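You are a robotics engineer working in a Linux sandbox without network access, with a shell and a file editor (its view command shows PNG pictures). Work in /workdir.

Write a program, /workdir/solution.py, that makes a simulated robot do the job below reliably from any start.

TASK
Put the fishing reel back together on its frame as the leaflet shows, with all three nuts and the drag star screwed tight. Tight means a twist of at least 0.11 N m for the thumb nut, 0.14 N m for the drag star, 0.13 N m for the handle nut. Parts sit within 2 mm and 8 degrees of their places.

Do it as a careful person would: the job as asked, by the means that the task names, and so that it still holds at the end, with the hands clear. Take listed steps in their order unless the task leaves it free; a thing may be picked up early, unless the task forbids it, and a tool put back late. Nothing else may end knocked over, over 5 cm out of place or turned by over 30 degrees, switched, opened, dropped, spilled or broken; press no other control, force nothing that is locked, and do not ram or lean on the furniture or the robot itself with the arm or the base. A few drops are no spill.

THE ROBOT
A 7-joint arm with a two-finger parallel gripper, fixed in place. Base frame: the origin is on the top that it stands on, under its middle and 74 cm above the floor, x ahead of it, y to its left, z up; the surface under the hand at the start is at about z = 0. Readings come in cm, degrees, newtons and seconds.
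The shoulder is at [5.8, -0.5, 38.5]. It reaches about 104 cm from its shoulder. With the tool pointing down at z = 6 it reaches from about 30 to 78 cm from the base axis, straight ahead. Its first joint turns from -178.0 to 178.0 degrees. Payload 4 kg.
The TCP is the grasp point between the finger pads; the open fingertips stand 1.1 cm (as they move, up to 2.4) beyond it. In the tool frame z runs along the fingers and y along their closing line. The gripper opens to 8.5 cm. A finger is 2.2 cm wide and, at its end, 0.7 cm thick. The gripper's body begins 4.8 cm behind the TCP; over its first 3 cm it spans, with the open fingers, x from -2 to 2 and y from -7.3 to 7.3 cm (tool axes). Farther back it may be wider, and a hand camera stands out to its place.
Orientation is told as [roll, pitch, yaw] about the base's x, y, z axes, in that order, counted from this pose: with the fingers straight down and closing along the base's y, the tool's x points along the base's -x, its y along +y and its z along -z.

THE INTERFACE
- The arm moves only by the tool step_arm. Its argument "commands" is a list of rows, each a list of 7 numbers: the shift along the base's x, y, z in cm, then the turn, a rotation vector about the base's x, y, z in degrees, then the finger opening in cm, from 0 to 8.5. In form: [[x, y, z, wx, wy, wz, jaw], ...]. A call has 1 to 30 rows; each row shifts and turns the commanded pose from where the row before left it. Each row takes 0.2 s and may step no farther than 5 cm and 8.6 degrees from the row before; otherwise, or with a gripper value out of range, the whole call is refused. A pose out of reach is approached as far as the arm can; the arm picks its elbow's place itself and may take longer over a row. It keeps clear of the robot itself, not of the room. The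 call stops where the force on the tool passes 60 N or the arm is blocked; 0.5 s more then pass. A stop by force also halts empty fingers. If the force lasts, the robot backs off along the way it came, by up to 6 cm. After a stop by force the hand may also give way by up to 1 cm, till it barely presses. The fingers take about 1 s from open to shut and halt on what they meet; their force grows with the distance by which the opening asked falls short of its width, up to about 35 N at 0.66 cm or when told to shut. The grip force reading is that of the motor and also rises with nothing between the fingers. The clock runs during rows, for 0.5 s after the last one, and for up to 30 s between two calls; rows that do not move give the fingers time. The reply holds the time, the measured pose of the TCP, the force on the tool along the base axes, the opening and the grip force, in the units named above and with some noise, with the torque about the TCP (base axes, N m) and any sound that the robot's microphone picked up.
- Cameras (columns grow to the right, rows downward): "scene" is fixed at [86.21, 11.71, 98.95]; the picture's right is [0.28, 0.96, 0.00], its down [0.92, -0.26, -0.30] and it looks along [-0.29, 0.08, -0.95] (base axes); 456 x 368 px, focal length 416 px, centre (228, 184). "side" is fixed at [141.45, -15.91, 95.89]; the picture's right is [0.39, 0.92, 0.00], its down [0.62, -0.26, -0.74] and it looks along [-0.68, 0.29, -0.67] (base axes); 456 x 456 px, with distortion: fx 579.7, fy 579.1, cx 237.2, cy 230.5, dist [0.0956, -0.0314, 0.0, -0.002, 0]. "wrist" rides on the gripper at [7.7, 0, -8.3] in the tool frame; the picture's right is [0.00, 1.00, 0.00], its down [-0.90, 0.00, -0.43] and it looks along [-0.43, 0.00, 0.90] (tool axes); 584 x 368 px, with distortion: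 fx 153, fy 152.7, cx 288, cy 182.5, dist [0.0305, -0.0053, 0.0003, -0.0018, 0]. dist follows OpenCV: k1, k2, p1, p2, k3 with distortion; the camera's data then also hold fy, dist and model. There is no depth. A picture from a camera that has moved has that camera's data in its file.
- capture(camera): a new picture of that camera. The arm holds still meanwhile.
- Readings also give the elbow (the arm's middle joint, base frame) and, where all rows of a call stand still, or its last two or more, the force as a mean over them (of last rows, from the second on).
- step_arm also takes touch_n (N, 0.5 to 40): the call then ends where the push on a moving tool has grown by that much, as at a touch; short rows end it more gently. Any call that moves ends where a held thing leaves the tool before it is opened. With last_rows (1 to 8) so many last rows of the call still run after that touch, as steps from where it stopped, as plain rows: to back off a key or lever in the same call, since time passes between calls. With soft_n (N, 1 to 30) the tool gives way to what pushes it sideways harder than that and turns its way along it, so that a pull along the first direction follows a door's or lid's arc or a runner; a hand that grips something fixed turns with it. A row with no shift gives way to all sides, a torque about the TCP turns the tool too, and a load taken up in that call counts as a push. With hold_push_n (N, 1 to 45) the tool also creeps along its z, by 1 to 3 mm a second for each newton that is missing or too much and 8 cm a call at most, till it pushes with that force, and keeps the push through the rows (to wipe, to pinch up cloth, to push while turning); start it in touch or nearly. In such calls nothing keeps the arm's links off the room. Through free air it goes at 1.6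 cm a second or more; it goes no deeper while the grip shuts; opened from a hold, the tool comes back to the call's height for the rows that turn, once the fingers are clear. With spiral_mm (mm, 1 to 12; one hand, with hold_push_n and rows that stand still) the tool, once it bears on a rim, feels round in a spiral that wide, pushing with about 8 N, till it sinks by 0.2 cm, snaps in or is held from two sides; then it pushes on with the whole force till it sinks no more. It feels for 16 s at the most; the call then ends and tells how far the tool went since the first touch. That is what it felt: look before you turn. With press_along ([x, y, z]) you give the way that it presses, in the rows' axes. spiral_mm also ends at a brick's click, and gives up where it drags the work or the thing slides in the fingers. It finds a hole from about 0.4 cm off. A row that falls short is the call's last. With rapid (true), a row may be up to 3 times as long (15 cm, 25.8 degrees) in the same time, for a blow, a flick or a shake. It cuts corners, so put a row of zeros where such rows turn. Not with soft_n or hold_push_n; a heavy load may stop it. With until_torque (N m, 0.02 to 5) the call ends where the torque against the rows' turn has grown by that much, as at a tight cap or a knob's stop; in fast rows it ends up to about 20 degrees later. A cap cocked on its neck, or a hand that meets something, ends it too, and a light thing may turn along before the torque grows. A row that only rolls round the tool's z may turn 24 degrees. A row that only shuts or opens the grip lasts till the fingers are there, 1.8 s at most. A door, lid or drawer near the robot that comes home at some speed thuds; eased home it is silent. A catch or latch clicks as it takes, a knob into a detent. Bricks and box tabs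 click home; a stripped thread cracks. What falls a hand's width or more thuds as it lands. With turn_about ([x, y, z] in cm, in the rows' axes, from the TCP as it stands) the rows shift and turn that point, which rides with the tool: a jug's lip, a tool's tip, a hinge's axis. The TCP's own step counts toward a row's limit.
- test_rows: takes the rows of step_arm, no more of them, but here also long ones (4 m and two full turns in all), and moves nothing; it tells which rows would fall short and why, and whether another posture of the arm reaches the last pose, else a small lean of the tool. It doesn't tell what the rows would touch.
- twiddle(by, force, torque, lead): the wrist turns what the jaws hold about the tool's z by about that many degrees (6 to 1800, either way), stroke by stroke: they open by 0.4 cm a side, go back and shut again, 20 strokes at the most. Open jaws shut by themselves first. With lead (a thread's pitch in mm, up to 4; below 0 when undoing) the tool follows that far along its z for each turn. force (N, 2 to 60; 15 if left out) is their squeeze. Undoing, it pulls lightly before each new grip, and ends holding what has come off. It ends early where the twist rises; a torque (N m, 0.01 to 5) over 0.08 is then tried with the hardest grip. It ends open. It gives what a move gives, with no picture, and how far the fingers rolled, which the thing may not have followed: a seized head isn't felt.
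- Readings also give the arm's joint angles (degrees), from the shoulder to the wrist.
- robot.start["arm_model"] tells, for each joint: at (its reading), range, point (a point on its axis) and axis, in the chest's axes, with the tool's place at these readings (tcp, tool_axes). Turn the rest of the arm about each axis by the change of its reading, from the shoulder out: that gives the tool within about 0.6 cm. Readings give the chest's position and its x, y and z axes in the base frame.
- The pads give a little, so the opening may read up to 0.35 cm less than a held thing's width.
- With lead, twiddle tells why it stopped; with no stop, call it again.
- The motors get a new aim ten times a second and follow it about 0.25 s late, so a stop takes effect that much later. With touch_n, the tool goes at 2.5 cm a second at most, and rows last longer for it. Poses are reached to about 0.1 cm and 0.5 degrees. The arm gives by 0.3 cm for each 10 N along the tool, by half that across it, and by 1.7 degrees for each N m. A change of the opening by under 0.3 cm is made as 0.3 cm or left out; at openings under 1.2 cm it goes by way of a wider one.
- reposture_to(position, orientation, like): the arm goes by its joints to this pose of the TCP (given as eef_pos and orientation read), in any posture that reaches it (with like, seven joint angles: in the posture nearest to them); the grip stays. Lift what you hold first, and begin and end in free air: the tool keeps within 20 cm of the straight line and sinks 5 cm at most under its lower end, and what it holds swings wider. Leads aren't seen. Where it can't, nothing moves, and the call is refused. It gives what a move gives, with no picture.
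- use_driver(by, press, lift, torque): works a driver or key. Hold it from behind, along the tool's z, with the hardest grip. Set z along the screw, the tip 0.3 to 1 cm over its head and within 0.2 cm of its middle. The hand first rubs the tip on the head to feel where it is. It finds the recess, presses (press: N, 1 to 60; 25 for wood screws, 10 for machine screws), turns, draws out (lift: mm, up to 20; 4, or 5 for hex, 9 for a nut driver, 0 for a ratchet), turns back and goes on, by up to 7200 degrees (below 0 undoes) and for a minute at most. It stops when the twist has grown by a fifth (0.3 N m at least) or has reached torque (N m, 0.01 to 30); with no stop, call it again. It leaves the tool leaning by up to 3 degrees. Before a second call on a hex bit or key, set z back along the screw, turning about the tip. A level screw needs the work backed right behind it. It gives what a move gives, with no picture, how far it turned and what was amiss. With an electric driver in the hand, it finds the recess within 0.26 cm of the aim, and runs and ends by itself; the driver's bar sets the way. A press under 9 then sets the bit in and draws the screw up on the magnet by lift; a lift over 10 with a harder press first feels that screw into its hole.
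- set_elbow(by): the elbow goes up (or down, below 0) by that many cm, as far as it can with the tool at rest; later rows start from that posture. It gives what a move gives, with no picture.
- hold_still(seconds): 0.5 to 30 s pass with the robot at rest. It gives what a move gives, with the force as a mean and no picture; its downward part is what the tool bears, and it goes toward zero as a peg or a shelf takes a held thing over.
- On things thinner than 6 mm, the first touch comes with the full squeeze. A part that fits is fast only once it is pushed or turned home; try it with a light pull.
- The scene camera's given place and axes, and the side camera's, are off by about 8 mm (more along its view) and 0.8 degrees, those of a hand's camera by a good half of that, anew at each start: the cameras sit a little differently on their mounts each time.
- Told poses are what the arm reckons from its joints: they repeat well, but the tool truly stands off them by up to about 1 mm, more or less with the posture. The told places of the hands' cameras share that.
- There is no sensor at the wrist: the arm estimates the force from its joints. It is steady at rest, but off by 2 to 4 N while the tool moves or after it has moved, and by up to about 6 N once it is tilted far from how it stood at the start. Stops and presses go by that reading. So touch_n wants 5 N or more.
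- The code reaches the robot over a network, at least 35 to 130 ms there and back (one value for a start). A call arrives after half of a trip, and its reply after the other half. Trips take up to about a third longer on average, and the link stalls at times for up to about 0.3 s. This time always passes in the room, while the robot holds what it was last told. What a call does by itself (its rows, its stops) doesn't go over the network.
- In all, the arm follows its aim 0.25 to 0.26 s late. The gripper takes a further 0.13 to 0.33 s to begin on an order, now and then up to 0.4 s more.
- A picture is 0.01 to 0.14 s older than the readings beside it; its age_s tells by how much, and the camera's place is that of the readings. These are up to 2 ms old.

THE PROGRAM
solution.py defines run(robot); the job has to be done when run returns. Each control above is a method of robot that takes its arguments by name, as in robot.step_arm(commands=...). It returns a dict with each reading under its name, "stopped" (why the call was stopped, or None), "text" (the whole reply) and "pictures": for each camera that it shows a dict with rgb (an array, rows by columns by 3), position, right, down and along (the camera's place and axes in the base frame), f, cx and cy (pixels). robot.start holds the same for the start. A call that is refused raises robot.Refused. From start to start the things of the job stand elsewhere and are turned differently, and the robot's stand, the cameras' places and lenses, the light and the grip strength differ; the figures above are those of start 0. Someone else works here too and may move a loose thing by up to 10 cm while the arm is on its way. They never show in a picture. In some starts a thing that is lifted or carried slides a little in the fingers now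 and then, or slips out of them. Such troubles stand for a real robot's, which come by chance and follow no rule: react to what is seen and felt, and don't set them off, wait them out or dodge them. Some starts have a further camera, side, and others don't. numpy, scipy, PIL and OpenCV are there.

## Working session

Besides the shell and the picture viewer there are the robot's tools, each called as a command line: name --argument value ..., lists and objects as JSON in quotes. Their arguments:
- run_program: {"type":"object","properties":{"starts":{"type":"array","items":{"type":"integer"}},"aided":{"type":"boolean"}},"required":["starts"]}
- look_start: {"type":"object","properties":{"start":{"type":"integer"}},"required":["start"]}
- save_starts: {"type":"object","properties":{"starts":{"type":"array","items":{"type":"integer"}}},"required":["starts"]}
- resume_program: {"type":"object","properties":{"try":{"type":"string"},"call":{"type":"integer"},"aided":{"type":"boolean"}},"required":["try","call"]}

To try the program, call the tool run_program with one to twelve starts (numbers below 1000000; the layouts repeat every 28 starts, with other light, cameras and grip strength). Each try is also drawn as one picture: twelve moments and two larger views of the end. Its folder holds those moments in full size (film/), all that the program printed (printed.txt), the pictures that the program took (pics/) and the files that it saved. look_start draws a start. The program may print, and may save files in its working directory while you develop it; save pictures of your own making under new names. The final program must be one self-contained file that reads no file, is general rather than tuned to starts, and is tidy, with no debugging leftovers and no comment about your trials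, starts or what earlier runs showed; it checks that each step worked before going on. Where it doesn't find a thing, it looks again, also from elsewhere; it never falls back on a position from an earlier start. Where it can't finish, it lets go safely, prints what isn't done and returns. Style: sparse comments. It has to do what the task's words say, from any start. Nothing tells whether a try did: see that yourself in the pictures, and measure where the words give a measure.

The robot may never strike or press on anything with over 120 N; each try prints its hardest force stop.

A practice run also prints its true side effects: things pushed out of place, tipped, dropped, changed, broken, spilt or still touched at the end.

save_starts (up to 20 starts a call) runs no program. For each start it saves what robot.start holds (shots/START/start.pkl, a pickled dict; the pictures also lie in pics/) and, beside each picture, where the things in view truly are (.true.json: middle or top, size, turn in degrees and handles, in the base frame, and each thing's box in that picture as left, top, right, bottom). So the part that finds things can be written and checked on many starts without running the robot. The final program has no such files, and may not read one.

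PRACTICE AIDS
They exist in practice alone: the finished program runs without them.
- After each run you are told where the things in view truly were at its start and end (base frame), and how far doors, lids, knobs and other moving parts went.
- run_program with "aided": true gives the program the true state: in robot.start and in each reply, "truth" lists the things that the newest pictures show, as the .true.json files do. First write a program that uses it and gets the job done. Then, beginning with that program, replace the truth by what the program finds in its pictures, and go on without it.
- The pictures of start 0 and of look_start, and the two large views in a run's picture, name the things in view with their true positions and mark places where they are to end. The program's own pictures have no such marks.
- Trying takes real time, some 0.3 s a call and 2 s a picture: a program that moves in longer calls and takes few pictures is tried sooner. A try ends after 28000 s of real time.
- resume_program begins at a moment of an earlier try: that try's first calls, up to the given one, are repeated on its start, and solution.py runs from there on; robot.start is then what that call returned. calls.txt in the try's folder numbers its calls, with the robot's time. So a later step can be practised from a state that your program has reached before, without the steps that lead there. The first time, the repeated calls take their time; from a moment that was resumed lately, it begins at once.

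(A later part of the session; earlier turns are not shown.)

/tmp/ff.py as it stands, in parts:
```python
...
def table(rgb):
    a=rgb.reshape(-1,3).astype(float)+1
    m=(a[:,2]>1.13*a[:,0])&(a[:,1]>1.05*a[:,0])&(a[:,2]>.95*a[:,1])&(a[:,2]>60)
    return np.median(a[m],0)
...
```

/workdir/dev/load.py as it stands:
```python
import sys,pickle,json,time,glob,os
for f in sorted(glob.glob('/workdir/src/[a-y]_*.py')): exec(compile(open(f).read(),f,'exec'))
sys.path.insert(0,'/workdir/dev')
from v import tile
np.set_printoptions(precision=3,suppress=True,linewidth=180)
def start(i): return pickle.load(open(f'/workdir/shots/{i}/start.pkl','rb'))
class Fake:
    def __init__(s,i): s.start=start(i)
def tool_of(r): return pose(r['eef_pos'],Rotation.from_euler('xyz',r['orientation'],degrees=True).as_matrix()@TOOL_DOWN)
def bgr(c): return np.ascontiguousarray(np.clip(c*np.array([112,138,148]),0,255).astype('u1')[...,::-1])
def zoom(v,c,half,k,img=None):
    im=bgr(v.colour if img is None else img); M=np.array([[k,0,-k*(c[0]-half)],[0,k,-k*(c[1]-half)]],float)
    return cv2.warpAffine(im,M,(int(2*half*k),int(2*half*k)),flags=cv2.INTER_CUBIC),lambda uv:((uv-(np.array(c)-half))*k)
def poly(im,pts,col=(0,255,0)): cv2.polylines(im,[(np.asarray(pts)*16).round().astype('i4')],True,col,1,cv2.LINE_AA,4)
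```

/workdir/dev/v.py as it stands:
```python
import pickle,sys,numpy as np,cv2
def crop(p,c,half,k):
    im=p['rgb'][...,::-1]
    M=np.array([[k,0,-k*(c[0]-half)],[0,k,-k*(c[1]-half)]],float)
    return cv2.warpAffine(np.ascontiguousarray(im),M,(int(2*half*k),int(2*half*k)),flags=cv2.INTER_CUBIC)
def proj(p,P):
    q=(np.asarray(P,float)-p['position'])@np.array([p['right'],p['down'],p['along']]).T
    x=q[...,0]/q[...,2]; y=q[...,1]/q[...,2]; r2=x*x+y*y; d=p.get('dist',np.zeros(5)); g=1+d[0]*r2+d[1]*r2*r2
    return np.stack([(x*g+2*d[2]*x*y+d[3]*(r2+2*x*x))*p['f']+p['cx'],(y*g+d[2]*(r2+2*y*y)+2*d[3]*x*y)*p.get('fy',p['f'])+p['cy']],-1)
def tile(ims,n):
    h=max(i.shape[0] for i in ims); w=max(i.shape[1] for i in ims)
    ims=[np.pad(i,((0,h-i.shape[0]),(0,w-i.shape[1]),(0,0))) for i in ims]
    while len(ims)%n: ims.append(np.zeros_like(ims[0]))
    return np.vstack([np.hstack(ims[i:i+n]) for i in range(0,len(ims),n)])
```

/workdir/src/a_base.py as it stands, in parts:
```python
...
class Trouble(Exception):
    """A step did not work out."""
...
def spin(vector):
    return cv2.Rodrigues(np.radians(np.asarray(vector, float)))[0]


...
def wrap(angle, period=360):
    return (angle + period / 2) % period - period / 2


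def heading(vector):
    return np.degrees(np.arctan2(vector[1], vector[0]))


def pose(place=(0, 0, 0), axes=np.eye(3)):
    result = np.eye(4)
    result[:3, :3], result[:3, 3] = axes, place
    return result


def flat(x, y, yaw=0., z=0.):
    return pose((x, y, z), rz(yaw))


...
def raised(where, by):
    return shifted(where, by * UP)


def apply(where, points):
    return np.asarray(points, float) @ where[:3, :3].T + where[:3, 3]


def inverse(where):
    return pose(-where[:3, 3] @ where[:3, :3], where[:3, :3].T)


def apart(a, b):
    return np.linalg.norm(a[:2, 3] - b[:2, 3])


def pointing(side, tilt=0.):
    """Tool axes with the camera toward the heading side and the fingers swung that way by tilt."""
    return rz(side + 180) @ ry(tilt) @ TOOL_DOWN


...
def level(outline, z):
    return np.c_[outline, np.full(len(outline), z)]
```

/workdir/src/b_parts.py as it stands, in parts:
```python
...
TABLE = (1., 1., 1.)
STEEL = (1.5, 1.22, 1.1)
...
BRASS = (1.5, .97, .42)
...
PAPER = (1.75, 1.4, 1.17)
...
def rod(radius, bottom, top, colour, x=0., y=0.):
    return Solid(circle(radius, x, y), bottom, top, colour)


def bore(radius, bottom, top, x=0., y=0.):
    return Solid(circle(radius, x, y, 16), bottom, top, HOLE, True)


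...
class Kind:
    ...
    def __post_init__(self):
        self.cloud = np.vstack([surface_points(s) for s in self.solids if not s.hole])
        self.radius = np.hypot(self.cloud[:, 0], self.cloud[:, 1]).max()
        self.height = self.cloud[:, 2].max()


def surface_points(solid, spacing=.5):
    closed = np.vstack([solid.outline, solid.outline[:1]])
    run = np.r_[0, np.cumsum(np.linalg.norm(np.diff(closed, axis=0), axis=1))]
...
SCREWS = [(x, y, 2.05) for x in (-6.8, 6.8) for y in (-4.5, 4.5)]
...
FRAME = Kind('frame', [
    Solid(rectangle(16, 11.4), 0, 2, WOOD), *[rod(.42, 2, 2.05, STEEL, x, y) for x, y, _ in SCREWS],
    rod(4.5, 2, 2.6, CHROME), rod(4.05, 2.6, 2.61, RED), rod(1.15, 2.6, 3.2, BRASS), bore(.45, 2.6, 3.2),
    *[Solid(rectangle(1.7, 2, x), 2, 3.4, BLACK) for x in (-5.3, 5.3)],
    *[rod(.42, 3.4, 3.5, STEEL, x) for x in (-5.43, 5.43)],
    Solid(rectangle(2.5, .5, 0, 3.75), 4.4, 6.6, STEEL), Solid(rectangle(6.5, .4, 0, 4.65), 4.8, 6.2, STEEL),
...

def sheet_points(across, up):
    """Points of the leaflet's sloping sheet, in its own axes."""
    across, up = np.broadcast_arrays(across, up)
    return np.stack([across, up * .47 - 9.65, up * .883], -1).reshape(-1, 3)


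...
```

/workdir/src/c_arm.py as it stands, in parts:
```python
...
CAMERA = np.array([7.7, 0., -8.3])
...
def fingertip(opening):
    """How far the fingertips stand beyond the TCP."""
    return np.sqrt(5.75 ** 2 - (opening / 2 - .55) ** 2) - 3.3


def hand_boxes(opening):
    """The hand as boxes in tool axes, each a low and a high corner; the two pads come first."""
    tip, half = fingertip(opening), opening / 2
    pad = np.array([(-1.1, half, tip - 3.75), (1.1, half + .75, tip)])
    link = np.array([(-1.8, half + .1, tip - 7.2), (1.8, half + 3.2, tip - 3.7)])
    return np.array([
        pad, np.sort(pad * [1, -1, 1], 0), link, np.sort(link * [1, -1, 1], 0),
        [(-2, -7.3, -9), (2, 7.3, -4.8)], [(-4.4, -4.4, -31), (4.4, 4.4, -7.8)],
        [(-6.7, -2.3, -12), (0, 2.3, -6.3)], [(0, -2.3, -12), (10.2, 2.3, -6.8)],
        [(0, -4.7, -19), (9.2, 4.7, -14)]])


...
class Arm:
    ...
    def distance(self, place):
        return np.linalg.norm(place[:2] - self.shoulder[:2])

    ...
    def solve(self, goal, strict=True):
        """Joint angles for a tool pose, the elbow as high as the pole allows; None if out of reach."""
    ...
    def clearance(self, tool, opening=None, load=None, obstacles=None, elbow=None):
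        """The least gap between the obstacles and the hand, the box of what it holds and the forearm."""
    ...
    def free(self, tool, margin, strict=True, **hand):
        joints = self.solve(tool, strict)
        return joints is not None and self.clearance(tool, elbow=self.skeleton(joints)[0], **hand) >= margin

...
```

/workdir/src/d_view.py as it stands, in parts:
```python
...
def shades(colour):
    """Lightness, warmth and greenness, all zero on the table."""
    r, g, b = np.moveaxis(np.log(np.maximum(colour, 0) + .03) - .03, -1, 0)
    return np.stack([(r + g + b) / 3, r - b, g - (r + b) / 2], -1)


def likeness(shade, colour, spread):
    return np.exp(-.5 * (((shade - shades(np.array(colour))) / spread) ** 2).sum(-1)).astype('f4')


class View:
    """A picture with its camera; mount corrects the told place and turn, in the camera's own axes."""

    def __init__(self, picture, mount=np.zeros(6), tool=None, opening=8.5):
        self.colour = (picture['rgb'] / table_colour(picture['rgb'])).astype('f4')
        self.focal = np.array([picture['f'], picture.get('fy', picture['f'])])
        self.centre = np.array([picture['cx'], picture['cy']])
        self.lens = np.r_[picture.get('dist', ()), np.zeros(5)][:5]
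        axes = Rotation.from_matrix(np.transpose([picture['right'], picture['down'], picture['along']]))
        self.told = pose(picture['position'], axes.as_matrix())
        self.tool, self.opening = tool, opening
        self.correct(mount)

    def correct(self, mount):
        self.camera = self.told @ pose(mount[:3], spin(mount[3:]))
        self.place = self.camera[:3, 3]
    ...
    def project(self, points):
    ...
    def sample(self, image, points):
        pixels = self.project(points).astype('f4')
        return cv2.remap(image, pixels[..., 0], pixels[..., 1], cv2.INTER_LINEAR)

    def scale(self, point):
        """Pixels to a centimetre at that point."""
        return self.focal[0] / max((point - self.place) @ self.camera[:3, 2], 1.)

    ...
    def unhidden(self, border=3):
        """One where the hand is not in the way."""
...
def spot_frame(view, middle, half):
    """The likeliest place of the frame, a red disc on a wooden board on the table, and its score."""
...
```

View /workdir/pics/m.png

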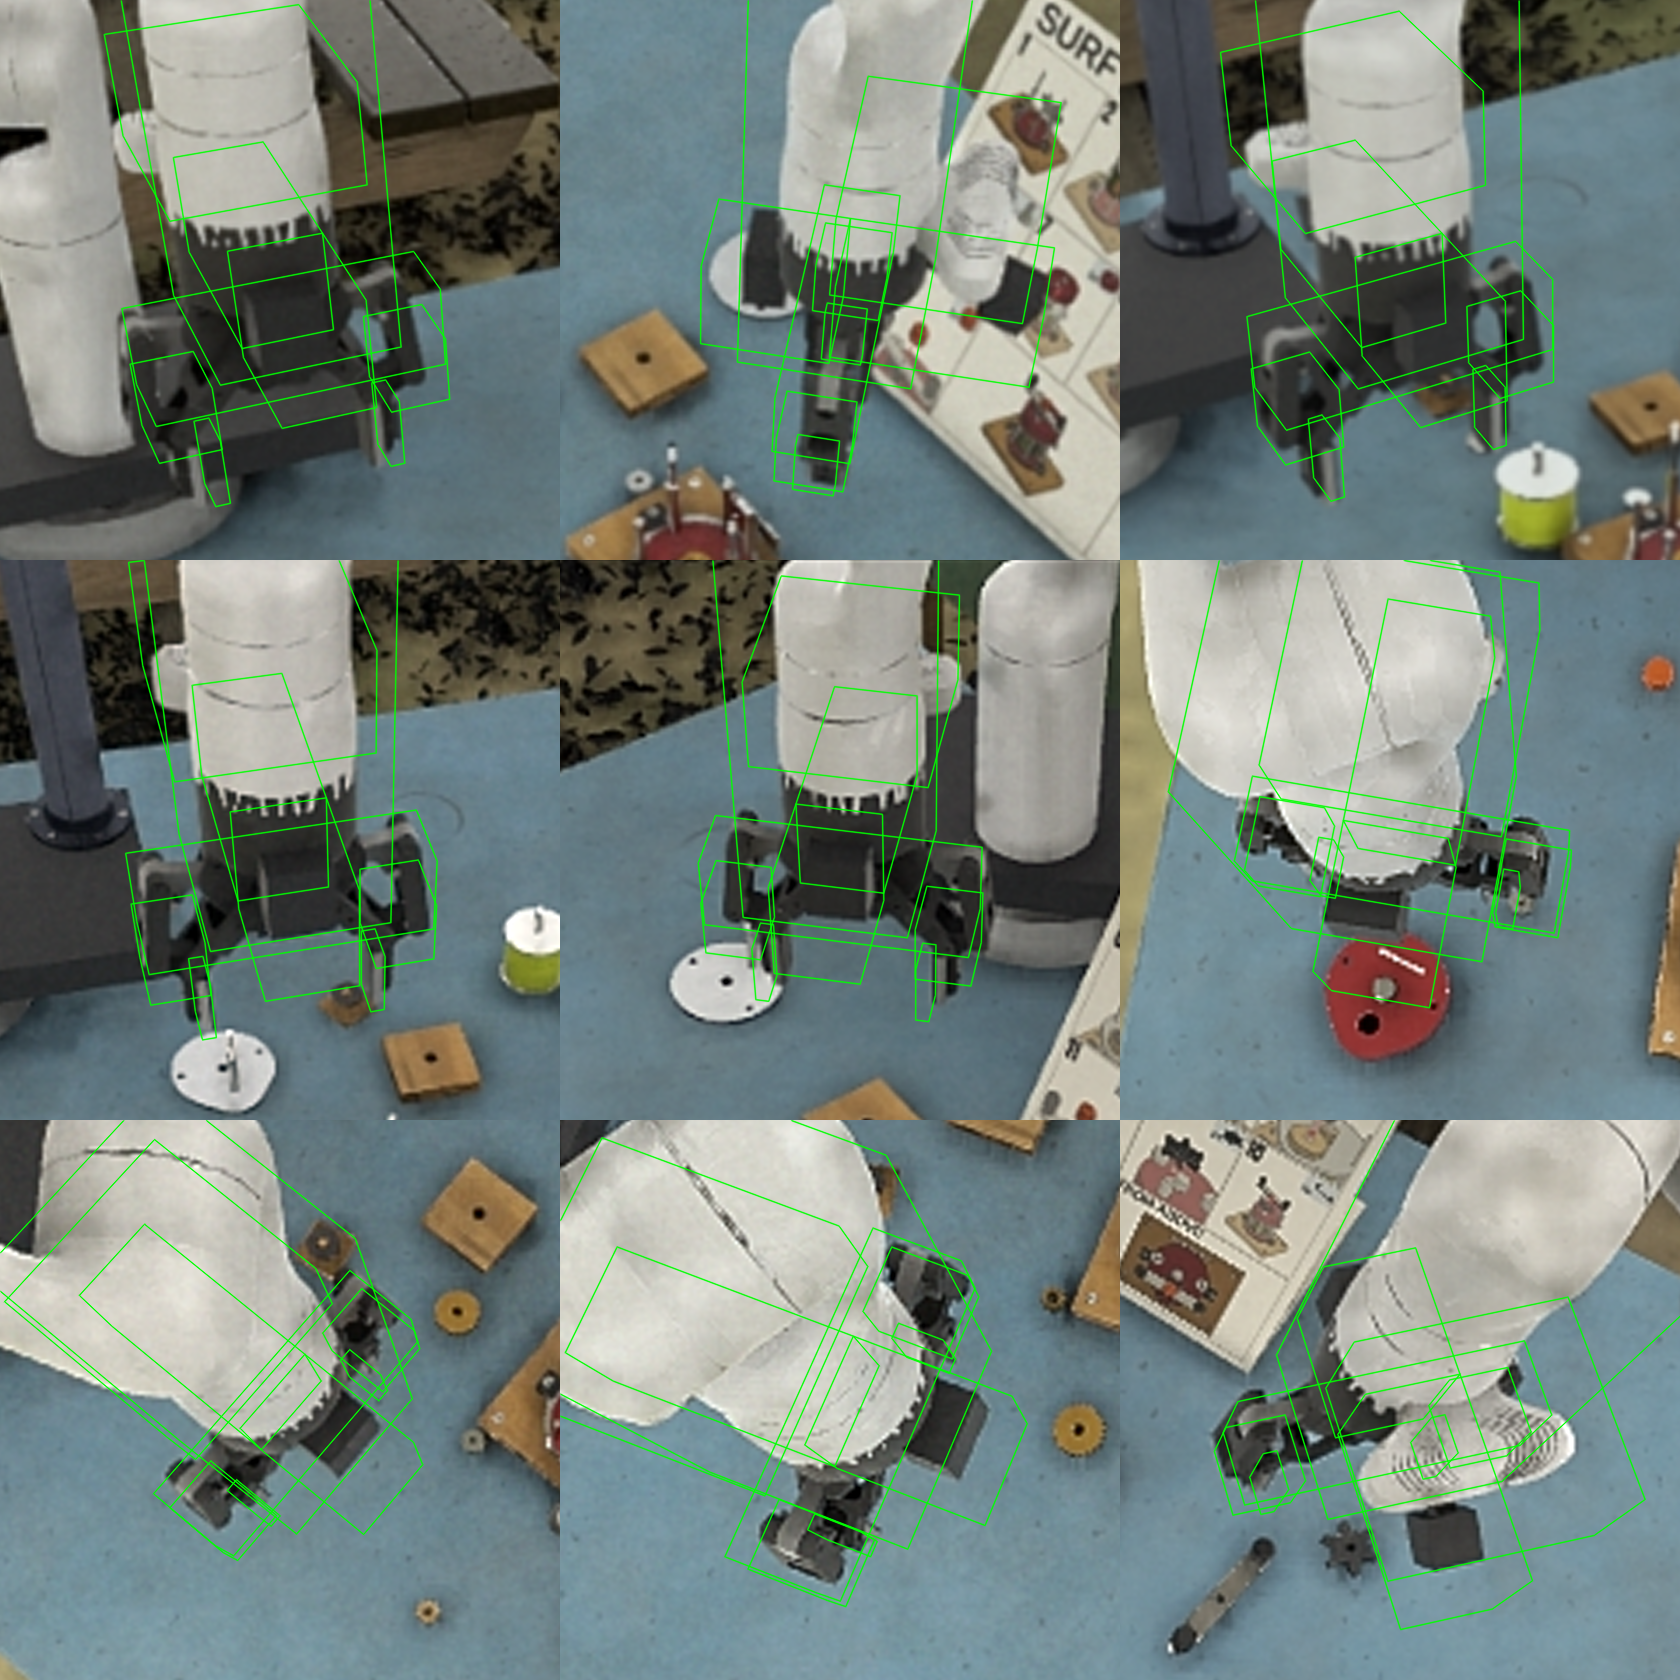

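```bash
cd /workdir; python - <<'E'
s=open('src/c_arm.py').read()
s=s.replace('''        [(-6.7, -2.3, -12), (0, 2.3, -6.3)], [(0, -2.3, -12), (10.2, 2.3, -6.8)],
        [(0, -4.7, -19), (9.2, 4.7, -14)]])''','''        [(-6.2, -2.2, -12), (10, 2.2, -7.4)], [(0, -4.8, -17), (8.5, 4.8, -12)]])''')
open('src/c_arm.py','w').write(s)
s=open('src/b_parts.py').read()
s=s.replace('''        self.height = self.cloud[:, 2].max()
''','''        self.height = self.cloud[:, 2].max()
        self.colours = list(dict.fromkeys(s.colour for s in self.solids))
        self.palette = np.array([TABLE] + [np.multiply(c, light) for c in self.colours for light in (1, .75)])
        self.ends = np.vstack([level(s.outline, z) for s in self.solids for z in (s.bottom, s.top)])
''')
s=s.replace('''

def sheet_points''','''SCREW = Kind('screw head', [rod(.42, -.05, 0, STEEL)], 0.)
BUSHING = Kind('bushing', [rod(1.15, -.6, 0, BRASS), bore(.45, -.6, 0)], 0.)
MARKS = [(SCREW, at) for at in SCREWS] + [(SCREW, (x, 0, 3.5)) for x in (-5.43, 5.43)] + [(BUSHING, (0, 0, 3.2))]


def sheet_points''')
open('src/b_parts.py','w').write(s)
E
cat > src/e_fit.py <<'E'
FINE = 4
BLUR = .85
CONTRAST = (np.eye(3) - .55 / 3).astype('f4')      # shadows change lightness, so colour counts for more
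SLIDES = [(1, 0, 0, 0, 0, 0), (0, 1, 0, 0, 0, 0)]
TURN = [(0, 0, 0, 0, 0, 1)]


def coverage(view, kind, where, window, blur=BLUR):
    """For each pixel of the window, the share of the ground and of each colour's end and side faces."""
    low, size = window
    pixels = ((view.project(apply(where, kind.ends)) - low + .5) * FINE - .5) * 16
    pixels = np.clip(pixels, -2e5, 2e5).round().astype('i4')
    eye, faces = apply(inverse(where), view.place)[2], []
    for solid in kind.solids:
        count, label = len(solid.outline), 1 + 2 * kind.colours.index(solid.colour)
        both, pixels = pixels[:2 * count], pixels[2 * count:]
        nearness = -abs(eye - np.clip(eye, solid.bottom, solid.top))
        if not solid.hole:
            faces.append((nearness, 0, label + 1, cv2.convexHull(both)))
        if nearness:
            faces.append((nearness, 1 + solid.hole, label, both[count:] if eye > solid.top else both[:count]))
    labels = np.zeros(size[::-1] * FINE, 'u1')
    for _, _, label, outline in sorted(faces, key=lambda face: face[:2]):
        cv2.fillConvexPoly(labels, outline, label, shift=4)
    shares = [cv2.resize(cv2.compare(labels, label, cv2.CMP_EQ), tuple(size), interpolation=cv2.INTER_AREA)
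              for label in range(len(kind.palette))]
    return cv2.GaussianBlur(np.dstack(shares).astype('f4') / 255, (0, 0), blur)


def nudged(where, move):
    """The pose shifted and turned in its own axes."""
    return where @ pose(move[:3], spin(move[3:]))


class Patch:
    """The pixels of a view on and round a thing, with the colours that explain them best."""

    def __init__(self, view, kind, where, usable=None, ring=2.5, blur=BLUR):
        self.view, self.kind, self.where, self.blur = view, kind, where, blur
        outline = view.project(apply(where, kind.ends))
        bounds = np.array(view.colour.shape[1::-1])
        low = np.clip(np.floor(outline.min(0) - ring - 3), 0, bounds - 2).astype(int)
        high = np.clip(np.ceil(outline.max(0) + ring + 3), low + 2, bounds).astype(int)
        self.window = low, high - low
        crop = np.s_[low[1]:high[1], low[0]:high[0]]
        shares = coverage(view, kind, where, self.window, blur)
        outside = cv2.distanceTransform((shares[..., 0] > .5).astype('u1'), cv2.DIST_L2, 3)
        weights = np.clip(ring + 1 - outside, 0, 1) * (view.clear if usable is None else usable)[crop]
        self.chosen = weights > 0
        self.weights, self.shares = weights[self.chosen], shares[self.chosen]
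        self.pixels = view.colour[crop][self.chosen]
        area = cv2.contourArea(cv2.convexHull(outline.astype('f4')))
        self.seen = (self.weights @ (1 - self.shares[:, 0])) / max((1 - shares[..., 0]).sum(), 1.)
        self.seen *= min(1., cv2.contourArea(cv2.convexHull(np.clip(outline, 0, bounds).astype('f4'))) / max(area, 1.))
        self.trust = self.weights
        for _ in range(3):
            weighted = self.shares.T * self.trust
            self.palette = np.linalg.solve(weighted @ self.shares + .5 * np.eye(len(kind.palette)),
                                           weighted @ self.pixels + .5 * kind.palette)
            self.error = (self.pixels - self.shares @ self.palette) @ CONTRAST
            self.trust = self.weights / (1 + (self.error ** 2).sum(1) / .15 ** 2)

    def slopes(self, moves):
        """How the pixels change with each move, and the moves scaled to about a third of a pixel."""
        step = .3 / self.view.scale(self.where[:3, 3])
        sizes = np.array([step if any(move[:3]) else np.degrees(step / self.kind.radius) for move in moves])
        change = [np.subtract(*[coverage(self.view, self.kind, nudged(self.where, np.multiply(move, size * way)),
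                                         self.window, self.blur)[self.chosen] for way in (1, -1)])
                  @ self.palette @ CONTRAST / (2 * size) for move, size in zip(moves, sizes)]
        return np.array(change)


def fit(views, kind, where, moves=None, blurs=(BLUR,) * 5, masks=None, **options):
    """Moves the thing's pose till its drawing agrees with the views."""
    moves = moves or SLIDES + TURN * bool(kind.symmetry)
    for blur in blurs:
        normal, pull = 1e-3 * np.eye(len(moves)), np.zeros(len(moves))
        for view, mask in zip(views, masks or [None] * len(views)):
            patch = Patch(view, kind, where, mask, blur=blur, **options)
            slopes = patch.slopes(moves)
            normal += np.einsum('apc,p,bpc->ab', slopes, patch.trust, slopes)
            pull += np.einsum('apc,p,pc->a', slopes, patch.trust, patch.error)
        move = 1.4 * np.linalg.solve(normal, pull) @ moves
        length = np.linalg.norm(move[:3]) + np.radians(np.linalg.norm(move[3:])) * kind.radius
        where = nudged(where, move * min(1, .4 / max(length, 1e-9)))
        if length < .004 and blur == blurs[-1]:
            break
    return where


def misfit(view, kind, where):
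    """The mean disagreement of the picture with the thing in its usual colours, from zero to one."""
    patch = Patch(view, kind, where)
    gaps = ((shades(patch.pixels) - shades(patch.shares @ kind.palette)) / (.5, .25, .12)) ** 2
    return 1 - patch.weights @ np.exp(-.5 * gaps.sum(1)) / max(patch.weights.sum(), 1.)


def calibrate(views, frame):
    """The hand camera's mounting error and the frame's pose, from the marks on the frame."""
    mount, sightings = np.zeros(6), []
    guesses = [fit([view], FRAME, frame, blurs=(2.5, 2.5, 2, 1.5, 1.2, 1, 1, 1)) for view in views]
    place = np.r_[frame[:2, 3], heading(frame[:3, 0])]

    def errors(values):
        return np.concatenate([view.correct(values[:6]).project(apply(flat(*values[6:]), mark)) - pixel
                               for view, mark, pixel in sightings] + [values[:6] * .02])

    for _ in range(2):
        sightings.clear()
        for (view, guess), (kind, mark) in itertools.product(zip(views, guesses), MARKS):
            start = guess @ pose(mark)
            found = fit([view], kind, start, blurs=(1.3,) + (BLUR,) * 5, ring=2)
            if apart(found, start) < .4 and Patch(view, kind, found).seen > .9:
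                sightings.append((view, mark, view.project(found[:3, 3])))
        if len(sightings) < 3 * len(views):
            raise Trouble('too few marks of the frame were seen')
        result = least_squares(errors, np.r_[mount, place], loss='cauchy', f_scale=.3)
        mount, place = result.x[:6], result.x[6:]
        guesses = [flat(*place)] * len(views)
        spread = np.median(abs(errors(result.x)))
    if spread > .4:
        raise Trouble('the marks of the frame do not agree')
    frame = min((flat(*place[:2], place[2] + half) for half in (0, 180)),
                key=lambda where: sum(misfit(view, FRAME, where) for view in views))
    return mount, frame, spread, len(sightings)


def spot_leaflet(views, frame):
    """The pose of the leaflet: paper within its sheet's outline and none just outside of it."""
    def border(inset):
        across, up = np.linspace(inset - 21, 21 - inset, 15), np.linspace(inset, 30 - inset, 11)
        return np.vstack([sheet_points(across, up[[0, -1], None]), sheet_points(across[[0, -1], None], up)])

    papers = [(likeness(shades(view.colour), PAPER, (.45, .13, .06)) - .3) * view.clear for view in views]
    points = np.vstack([border(.5), sheet_points(np.linspace(-18, 18, 9)[:, None], np.linspace(3, 27, 6)), border(-.7)])
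    signs = np.r_[np.ones(len(points) - len(border(0))), -np.ones(len(border(0)))]

    def best(xs, ys, yaws):
        offsets = np.array(list(itertools.product(xs, ys, [0])), float)[:, None]
        scores = [sum(view.sample(paper, apply(frame, points @ rz(yaw).T + offsets)) @ signs
                      for view, paper in zip(views, papers)) for yaw in yaws]
        yaw, offset = np.unravel_index(np.argmax(scores), np.shape(scores))
        return *offsets[offset, 0, :2], yaws[yaw], np.max(scores) / len(views)

    x, y, yaw, _ = best(np.arange(-24, 25, 2), np.arange(16, 48, 1.5), np.arange(-45, 46, 5))
    x, y, yaw, score = best(*[middle + np.arange(-5, 6) * step for middle, step in ((x, .4), (y, .3), (yaw, 1))])
    return frame @ flat(x, y, yaw), score

E
python - <<'E'
s=open('/workdir/src/d_view.py').read()
s=s.replace('''        self.correct(mount)

    def correct''','''        self.correct(mount)
        self.clear = self.unhidden()

    def correct''')
open('/workdir/src/d_view.py','w').write(s)
E
cat > /tmp/a.py <<'E'
exec(open('/workdir/dev/load.py').read())
S=pickle.load(open('runs/005_start19/shots.pkl','rb'))
def V(i):
    p=S[i][1]['pictures']['wrist']; v=View(p); c=v.told
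    Rm=np.array([[0,1,0],[-.9026,0,-.4305],[-.4305,0,.9026]]).T
    return View(p,tool=c@inverse(pose(CAMERA,Rm)),opening=8.5)
views=[V(i) for i in (28,31,32,35,36,39,40)]
t=time.time(); s,f=spot_frame(views[0],(40,34),25); print(s,f[:2,3],heading(f[:3,0]),time.time()-t)
m,f,sp,n=calibrate(views,f); print(m,f[:2,3],heading(f[:3,0]),sp,n,time.time()-t,np.load('dev/m19.npy')*[1,1,1,57.3,57.3,57.3])
print([(misfit(v,FRAME,f).round(3),misfit(v,FRAME,f@flat(0,0,180)).round(3)) for v in views])
l,s=spot_leaflet(views,f); print(l[:2,3],heading(l[:3,0]),s,time.time()-t)
ims=[]
for v in views[:3]:
    p=Patch(v,FRAME,f); c=coverage(v,FRAME,f,(np.zeros(2,int),np.array([584,368])))
    ims+=[bgr(v.colour*(.5+.5*v.clear[...,None])),bgr(c@p.palette)]
cv2.imwrite('pics/m.png',tile(ims,2))
E
rm -f pics/m.png; python /tmp/a.py
```

```text
0.36328584 [40. 34.] 0.0 0.14841961860656738
[-0.233 -0.155  0.642 -0.011  0.701  0.072] [39.933 33.996] 0.11078141678820948 0.11871498749815146 47 7.415008783340454 [-0.147 -0.164  0.546 -0.111  0.49   0.029]
[(np.float64(0.293), np.float64(0.365)), (np.float64(0.321), np.float64(0.388)), (np.float64(0.286), np.float64(0.375)), (np.float64(0.24), np.float64(0.329)), (np.float64(0.282), np.float64(0.346)), (np.float64(0.315), np.float64(0.389)), (np.float64(0.283), np.float64(0.387))]
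[39.875 64.096] 0.11078141678820948 12.153533555367696 9.571938753128052
```

View /workdir/pics/m.png

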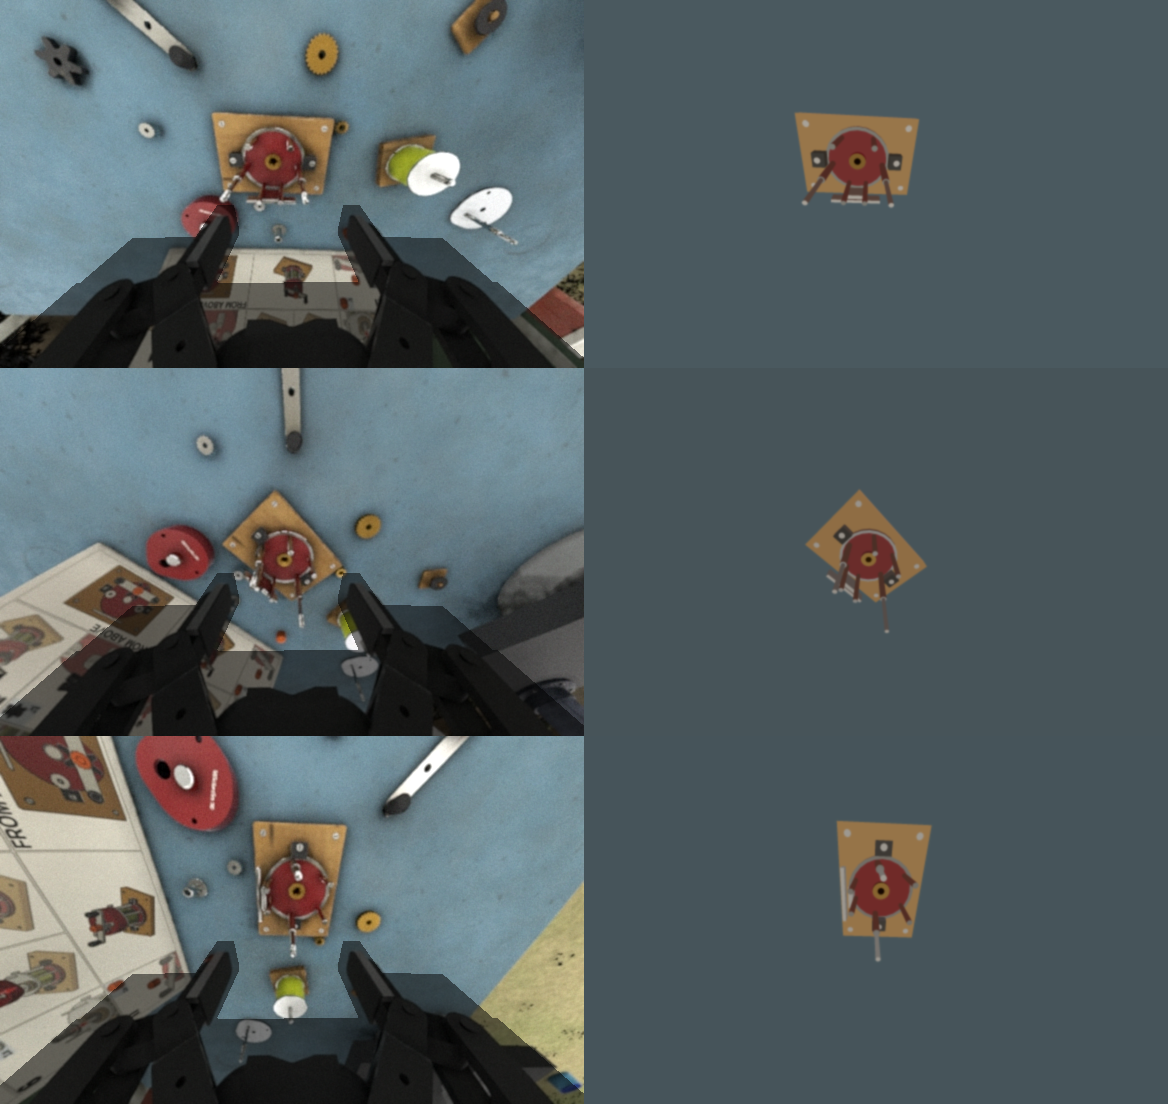

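```bash
cd /workdir; cat > src/g_job.py <<'E'
# ---------------------------------------------------------------- the job

@dataclass(eq=False)
class Thing:
    kind: Kind
    pose: np.ndarray = None

    @property
    def cloud(self):
        return apply(self.pose, self.kind.cloud)


@dataclass
class Grasp:
    tool: np.ndarray
    opening: float
    width: float
    upright: bool

    def back(self, by):
        return self.tool @ pose((0, 0, -by))


class Bench:
    """The robot with what it knows of the table."""

    def __init__(self, robot):
        self.robot, self.arm = robot, Arm(robot)
        self.lens = inverse(self.arm.tool) @ View(robot.start['pictures']['wrist']).told
        self.mount = np.zeros(6)
        self.frame = self.leaflet = None
        self.things = []

    def picture(self):
        picture = self.robot.capture(camera='wrist')['pictures']['wrist']
        return View(picture, self.mount, self.lens, self.arm.width)

    def obstacles(self, *without):
        clouds = [STAND] + [thing.cloud for thing in self.things if thing.pose is not None and thing not in without]
        clouds += [apply(where, cloud) for where, cloud in ((self.frame, FRAME.cloud), (self.leaflet, LEAFLET))
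                   if where is not None]
        return np.vstack(clouds)

    def travel(self, goal, *without):
        self.arm.obstacles = self.obstacles(*without)
        self.arm.travel(goal)

    def viewpoint(self, target, height, side=None):
        """A tool pose that has the camera as nearly over the target as the arm can bring it."""
        self.arm.obstacles = self.obstacles()
        bearing, options = self.arm.bearing(target), []
        side = bearing if side is None else side
        for turn, tilt, pull in itertools.product(range(-180, 180, 30), range(-30, 46, 15), range(-24, 25, 4)):
            axes = pointing(side + turn, tilt)
            eye = target + rz(bearing) @ (pull, 0, height)
            x, y, z = (target - eye) @ axes
            if -.6 * z < x < .12 * z and abs(y) < .8 * z:
                options.append((abs(pull) + abs(tilt) / 6 + abs(turn) / 45, pose(eye - axes @ CAMERA, axes)))
        for _, tool in sorted(options, key=lambda option: option[0]):
            if self.arm.free(tool, 2.5):
                return tool
        raise Trouble('no place to look from')

    def look(self, target, height, side=None):
        self.travel(self.viewpoint(np.asarray(target, float), height, side))
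        return self.picture()

    def find_frame(self):
        """Finds the frame and the leaflet, and corrects the hand camera's mounting on the way."""
        self.arm.floor = 27.5
        self.arm.move(raised(self.arm.aim, max(0, 33 - self.arm.aim[2, 3])))
        spots = [spot_frame(View(picture), (35, 10), 70) for picture in self.robot.start['pictures'].values()]
        targets = [where[:3, 3] for score, where in sorted(spots, key=lambda spot: -spot[0]) if score > .05]
        targets += [self.arm.shoulder * (1, 1, 0) + rz(bearing) @ (50, 0, 0) for bearing in (30, -10, 70, -50)]
        for target in targets:
            score, frame = spot_frame(self.look(target, 42), target, 35)
            if score > .12:
                break
        else:
            raise Trouble('the frame was not found')
        views = [self.look(frame[:3, 3], 42)]
        self.frame, self.arm.floor = spot_frame(views[0], frame[:3, 3], 16)[1], 10.
        middle, bearing = self.frame[:3, 3], self.arm.bearing(self.frame[:3, 3])
        for turn, height, ahead in ((90, 27, -4), (150, 16.5, 0), (75, 16.5, -5), (0, 16.5, 0),
                                    (-75, 16.5, -5), (-150, 16.5, 0), (-90, 27, 4)):
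            self.travel(pose(middle + rz(bearing + turn) @ (ahead, 0, height), pointing(bearing + turn)))
            views.append(self.picture())
        self.mount, self.frame, spread, count = calibrate(views[1:], self.frame)
        views = [view.correct(self.mount) for view in views]
        self.leaflet, score = spot_leaflet(views, self.frame)
        log('calibrated', self.mount, self.frame[:2, 3], heading(self.frame[:3, 0]), spread, count, 'leaflet', self.leaflet[:2, 3], heading(self.leaflet[:3, 0]), score)
        return views

    def grasps(self, thing):
        """The ways to take hold of a thing that stands upright, the best first."""
        grip, options = thing.kind.grip, []
        point = apply(thing.pose, grip.place)
        point[2] = max(point[2], .07)
        bearing = self.arm.bearing(point)
        sides = heading(thing.pose[:3, 0]) + np.arange(0, 360, grip.period) if grip.period else bearing + np.arange(0, 360, 10)
        for side, tilt, gap in itertools.product(sides, range(-50, 61, 10), (.55, .3)):
            axes = pointing(side, tilt)
            corner = point - rz(side)[:, 0] * np.sign(tilt) * max(0, 1.1 - abs(tilt) / 30)
            tool = pose(corner + axes @ (1.1 * np.sign(tilt), 0, -fingertip(grip.width)), axes)
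            cost = abs(tilt) / 10 + 10 * bool(tilt) + abs(wrap(side - bearing)) / 180 + (gap < .5)
            options.append((cost, Grasp(tool, grip.width + 2 * gap, grip.width, not tilt)))
        others, ranked = self.obstacles(thing), []
        for cost, grasp in sorted(options, key=lambda option: option[0]):
            if ranked and cost > min(ranked)[0] + 3:
                break
            path = [grasp.back(by) for by in (0, 1.5, 3, 4.5)]
            if all(self.arm.free(tool, 0, opening=grasp.opening, obstacles=others) for tool in path[::3]):
                room = min(self.arm.clearance(tool, grasp.opening, obstacles=others) for tool in path)
                if room > .12 and self.arm.clearance(grasp.tool, grasp.opening, obstacles=thing.cloud) > .05:
                    ranked.append((cost + 6 * max(0, 1 - room) ** 2, len(ranked), grasp))
        return [grasp for *_, grasp in sorted(ranked)]

E
python - <<'E'
s=open('/workdir/src/d_view.py').read()
s=s.replace("mount=np.zeros(6), tool=None, opening=8.5):","mount=np.zeros(6), lens=None, opening=8.5):")
s=s.replace("self.tool, self.opening = tool, opening","self.tool, self.opening = None if lens is None else self.told @ inverse(lens), opening")
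open('/workdir/src/d_view.py','w').write(s)
E
cat > dev/devtail.py <<'E'

# ======== development harness (not part of the final program)
import pickle as _pk, time as _tm, traceback as _tb
np.set_printoptions(precision=2, suppress=True, linewidth=200)
_LOG = open('log.txt', 'w'); _T0 = _tm.time(); _REC = []; _NOW = [0., 0]; _TRUTH = []
def log(*a):
    print(f'[{_NOW[0]:.0f}s #{_NOW[1]} p{len(_REC)} r{_tm.time()-_T0:.0f}]', *[round(float(x), 3) if isinstance(x, (float, np.floating)) else x for x in a], file=_LOG, flush=True)
def tag(*a):
    if _REC: _REC[-1].setdefault('tags', []).append(a)
_SKIP = ('t:','eef_pos','orientation','force','wrist_torque','gripper_w','grip_force','joint','elbow','chest')
class Proxy:
    def __init__(s, robot):
        s._r = robot; s.start = robot.start; s.Refused = robot.Refused; s.last = robot.start
        _TRUTH[:] = robot.start.get('truth', [])
    def __getattr__(s, name):
        f = getattr(s._r, name)
        def call(**k):
            try: r = f(**k)
            except s._r.Refused as e:
                log('   .', name, 'REFUSED', str(e)[:200]); raise
            _NOW[1] += 1
            if 't' in r: _NOW[0] = r['t']
            if name == 'capture':
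                p = dict(r['pictures'][k['camera']]); p['rgb'] = cv2.imencode('.png', p['rgb'])[1]
                _REC.append(dict(pic=p, truth=r.get('truth'), width=s.last['gripper_width'], call=_NOW[1], joints=s.last['joint angles']))
                _TRUTH[:] = r.get('truth') or []
            elif 'eef_pos' in r:
                s.last = r
                t = [l for l in r['text'].split('\n') if not l.startswith(_SKIP)]
                o = {a: b for a, b in k.items() if a not in ('commands', 'position', 'orientation', 'like')}
                log('   .', name[:4], len(k.get('commands', ())), o or '', 'p', r['eef_pos'], 'o', r['orientation'], 'F', r['force'], 'w', r['gripper_width'], 'g', r['grip_force'], 'q', [round(x) for x in r['joint angles']], t or '')
            return r
        return call
def run(robot):
    try: dev_main(Proxy(robot))
    except Exception:
        log(_tb.format_exc()); print('EXC', _tb.format_exc()[-300:])
    finally:
        _pk.dump(dict(rec=_REC, start={k: v for k, v in robot.start.items()}, extra=globals().get('EXTRA')), open('rec.pkl', 'wb'))
E
cat > dev/m_data.py <<'E'

EXTRA = {}
def dev_main(robot):
    b = Bench(robot)
    b.find_frame(); EXTRA.update(mount=b.mount, frame=b.frame, leaflet=b.leaflet, lens=b.lens)
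    for x, y in ((-30, 9), (-30, -15), (0, -18), (30, -15), (30, 9), (0, 12)):
        b.look(apply(b.frame, (x, y, 0)), 30); tag('survey')
    T = []
    for r in [dict(truth=robot.start['truth'])] + _REC:
        for t in r['truth']:
            if not any(u['name'] == t['name'] and np.linalg.norm(np.subtract(u['centre'], t['centre'])) < 1 for u in T): T.append(t)
    K = {k.name: k for k in (SPOOL, PLATE, PINION, GEAR, WASHER, SLEEVE, COVER, THUMB_NUT, STAR, HANDLE, HANDLE_NUT, BLOCK, PEG)}
    for t in T:
        if t['name'] in K:
            w = flat(*t['centre'][:2], t['yaw'], t['foot_top_z'][0])
            if K[t['name']] in (PLATE, COVER): w = w @ flat(0, .4)
            b.things.append(Thing(K[t['name']], w))
    b.arm.floor = 0
    for th in b.things:
        if th.kind.grip:
            try:
                t0 = _tm.time(); g = b.grasps(th); log(th.kind.name, len(g), 'grasps', _tm.time() - t0, th.pose[:3, 3], b.arm.distance(th.pose[:3, 3]))
                if b.arm.jaw < 8: b.arm.grip(8.5)
                b.look(th.pose[:3, 3], 18 + th.kind.face, heading(g[0].tool[:3, 0]) if g else None); tag('look', th.kind.name, th.pose)
                if g:
                    b.arm.grip(g[0].opening); b.travel(g[0].back(4.5)); b.picture(); tag('pre', th.kind.name, th.pose)
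                    b.arm.move(g[0].back(9))
            except Trouble as e: log('TROUBLE', e)
E
cat > dev/build.sh <<'E'
#!/bin/bash
# build.sh MAIN : development build
cd /workdir; cat src/[a-y]_*.py | sed 's/^def run(robot)/def real_run(robot)/' > solution.py; cat dev/devtail.py dev/$1 >> solution.py; python -m py_compile solution.py
E
chmod +x dev/build.sh; dev/build.sh m_data.py
cat >> dev/load.py <<'E'
def log(*a): print(*a)
def tag(*a): pass
KINDS={k.name: k for k in (SPOOL, PLATE, PINION, GEAR, WASHER, SLEEVE, COVER, THUMB_NUT, STAR, HANDLE, HANDLE_NUT, BLOCK, PEG)}
def true_pose(t):
    w = flat(*t['centre'][:2], t['yaw'], t['foot_top_z'][0])
    return w @ flat(0, .4) if t['name'] in ('bridge plate','side cover') else w
E
cat > /tmp/a.py <<'E'
exec(open('/workdir/dev/load.py').read())
L=pickle.load(open('dev/layouts.pkl','rb'))
for i in range(28):
    b=Bench(Fake(i)); b.frame,T=L[i]; b.leaflet=b.frame@flat(0,31)
    for t in T:
        if t['name']=='leaflet': b.leaflet=true_pose(t)
        else: b.things.append(Thing(KINDS[t['name']],true_pose(t)))
    out=[]; t0=time.time()
    for th in b.things:
        if th.kind.grip:
            g=b.grasps(th)
            if not g or not g[0].upright: out.append((th.kind.name,round(b.arm.distance(th.pose[:3,3])),len(g),g and (round(np.degrees(np.arcsin(g[0].tool[2,0]))),round(wrap(heading(g[0].tool[:3,0])-b.arm.bearing(th.pose[:3,3]))))))
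    print(i,round(time.time()-t0,1),out)
E
python /tmp/a.py
```

```text
0 7.4 [('pinion', 25, 72, (-10, 0)), ('paddle handle', 88, 8, (40, 31)), ('thumb nut', 82, 68, (20, 0)), ('thumb nut', 63, 0, []), ('drag star', 76, 22, (10, 30))]
1 6.4 [('bridge plate', 76, 111, (10, 2)), ('side cover', 24, 73, (-10, 0)), ('drag star', 15, 5, (-30, -41))]
2 9.2 [('drag washer', 30, 141, (-10, 0)), ('drag sleeve', 77, 107, (10, 0)), ('paddle handle', 81, 12, (20, -19)), ('thumb nut', 58, 5, (-20, 50)), ('drag star', 87, 6, (30, -13))]
3 7.0 [('bridge plate', 81, 113, (20, 1)), ('main gear', 79, 114, (20, 0)), ('drag washer', 88, 55, (30, 0))]
4 6.5 []
5 7.1 [('paddle handle', 86, 11, (30, 14)), ('drag star', 81, 15, (20, 10)), ('handle nut', 75, 139, (10, 0))]
6 5.0 [('pinion', 75, 139, (10, 0)), ('thumb nut', 15, 66, (-30, 0))]
7 6.8 [('drag washer', 30, 110, (-10, 0)), ('side cover', 80, 95, (20, 0)), ('paddle handle', 74, 12, (10, 68)), ('thumb nut', 43, 6, (-20, 40))]
8 4.4 [('drag sleeve', 83, 63, (20, 0)), ('drag star', 91, 8, (40, -11))]
9 6.4 [('paddle handle', 83, 10, (30, 25)), ('thumb nut', 80, 95, (20, 0)), ('drag star', 74, 28, (10, -2))]
10 7.0 [('bridge plate', 25, 59, (-10, -3)), ('thumb nut', 76, 111, (10, 0))]
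11 9.3 [('line spool', 26, 143, (-10, 0)), ('pinion', 77, 107, (10, 0)), ('paddle handle', 91, 4, (50, 16)), ('thumb nut', 56, 0, []), ('thumb nut', 64, 0, []), ('drag star', 96, 0, [])]
12 6.8 [('paddle handle', 82, 12, (20, 24)), ('thumb nut', 82, 71, (20, 0))]
13 6.9 [('drag sleeve', 77, 103, (10, 0))]
14 5.8 [('main gear', 25, 65, (-10, 0)), ('paddle handle', 79, 8, (20, -11)), ('drag star', 79, 20, (20, -22)), ('handle nut', 77, 103, (10, 0))]
15 5.4 [('drag washer', 24, 58, (-20, -10)), ('drag sleeve', 81, 87, (20, 0))]
16 5.5 [('paddle handle', 79, 12, (20, -41)), ('thumb nut', 82, 71, (20, 0)), ('handle nut', 84, 0, [])]
17 6.1 [('line spool', 75, 139, (10, 0)), ('bridge plate', 75, 115, (10, -2)), ('drag washer', 87, 54, (30, 0))]
18 7.0 [('paddle handle', 77, 12, (10, -19)), ('thumb nut', 78, 79, (10, 0)), ('drag star', 85, 16, (30, 20))]
19 10.3 [('pinion', 38, 1, (-40, -120)), ('drag washer', 21, 82, (-20, -10))]
20 7.9 [('drag sleeve', 24, 26, (-20, 60)), ('drag star', 22, 17, (-20, 19))]
21 7.4 [('drag washer', 26, 77, (-10, 0)), ('paddle handle', 82, 10, (30, -45)), ('thumb nut', 73, 163, (10, 0))]
22 9.4 [('main gear', 41, 32, (-20, 50)), ('thumb nut', 82, 76, (20, 0)), ('handle nut', 54, 0, [])]
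23 7.2 [('bridge plate', 74, 147, (10, -2)), ('drag washer', 77, 96, (10, 0)), ('drag sleeve', 24, 69, (-10, 0)), ('paddle handle', 24, 6, (-20, -45))]
24 6.6 [('bridge plate', 25, 69, (-20, -21)), ('paddle handle', 26, 10, (-20, -62)), ('thumb nut', 12, 26, (-30, -30)), ('drag star', 12, 10, (-30, -8))]
25 6.6 [('drag washer', 15, 66, (-30, 0)), ('thumb nut', 78, 87, (10, 0)), ('drag star', 84, 19, (30, 29))]
26 6.7 [('paddle handle', 11, 0, [])]
27 8.2 [('line spool', 73, 158, (10, 0)), ('bridge plate', 93, 31, (40, -1)), ('main gear', 67, 0, []), ('drag washer', 84, 66, (30, 0))]
```

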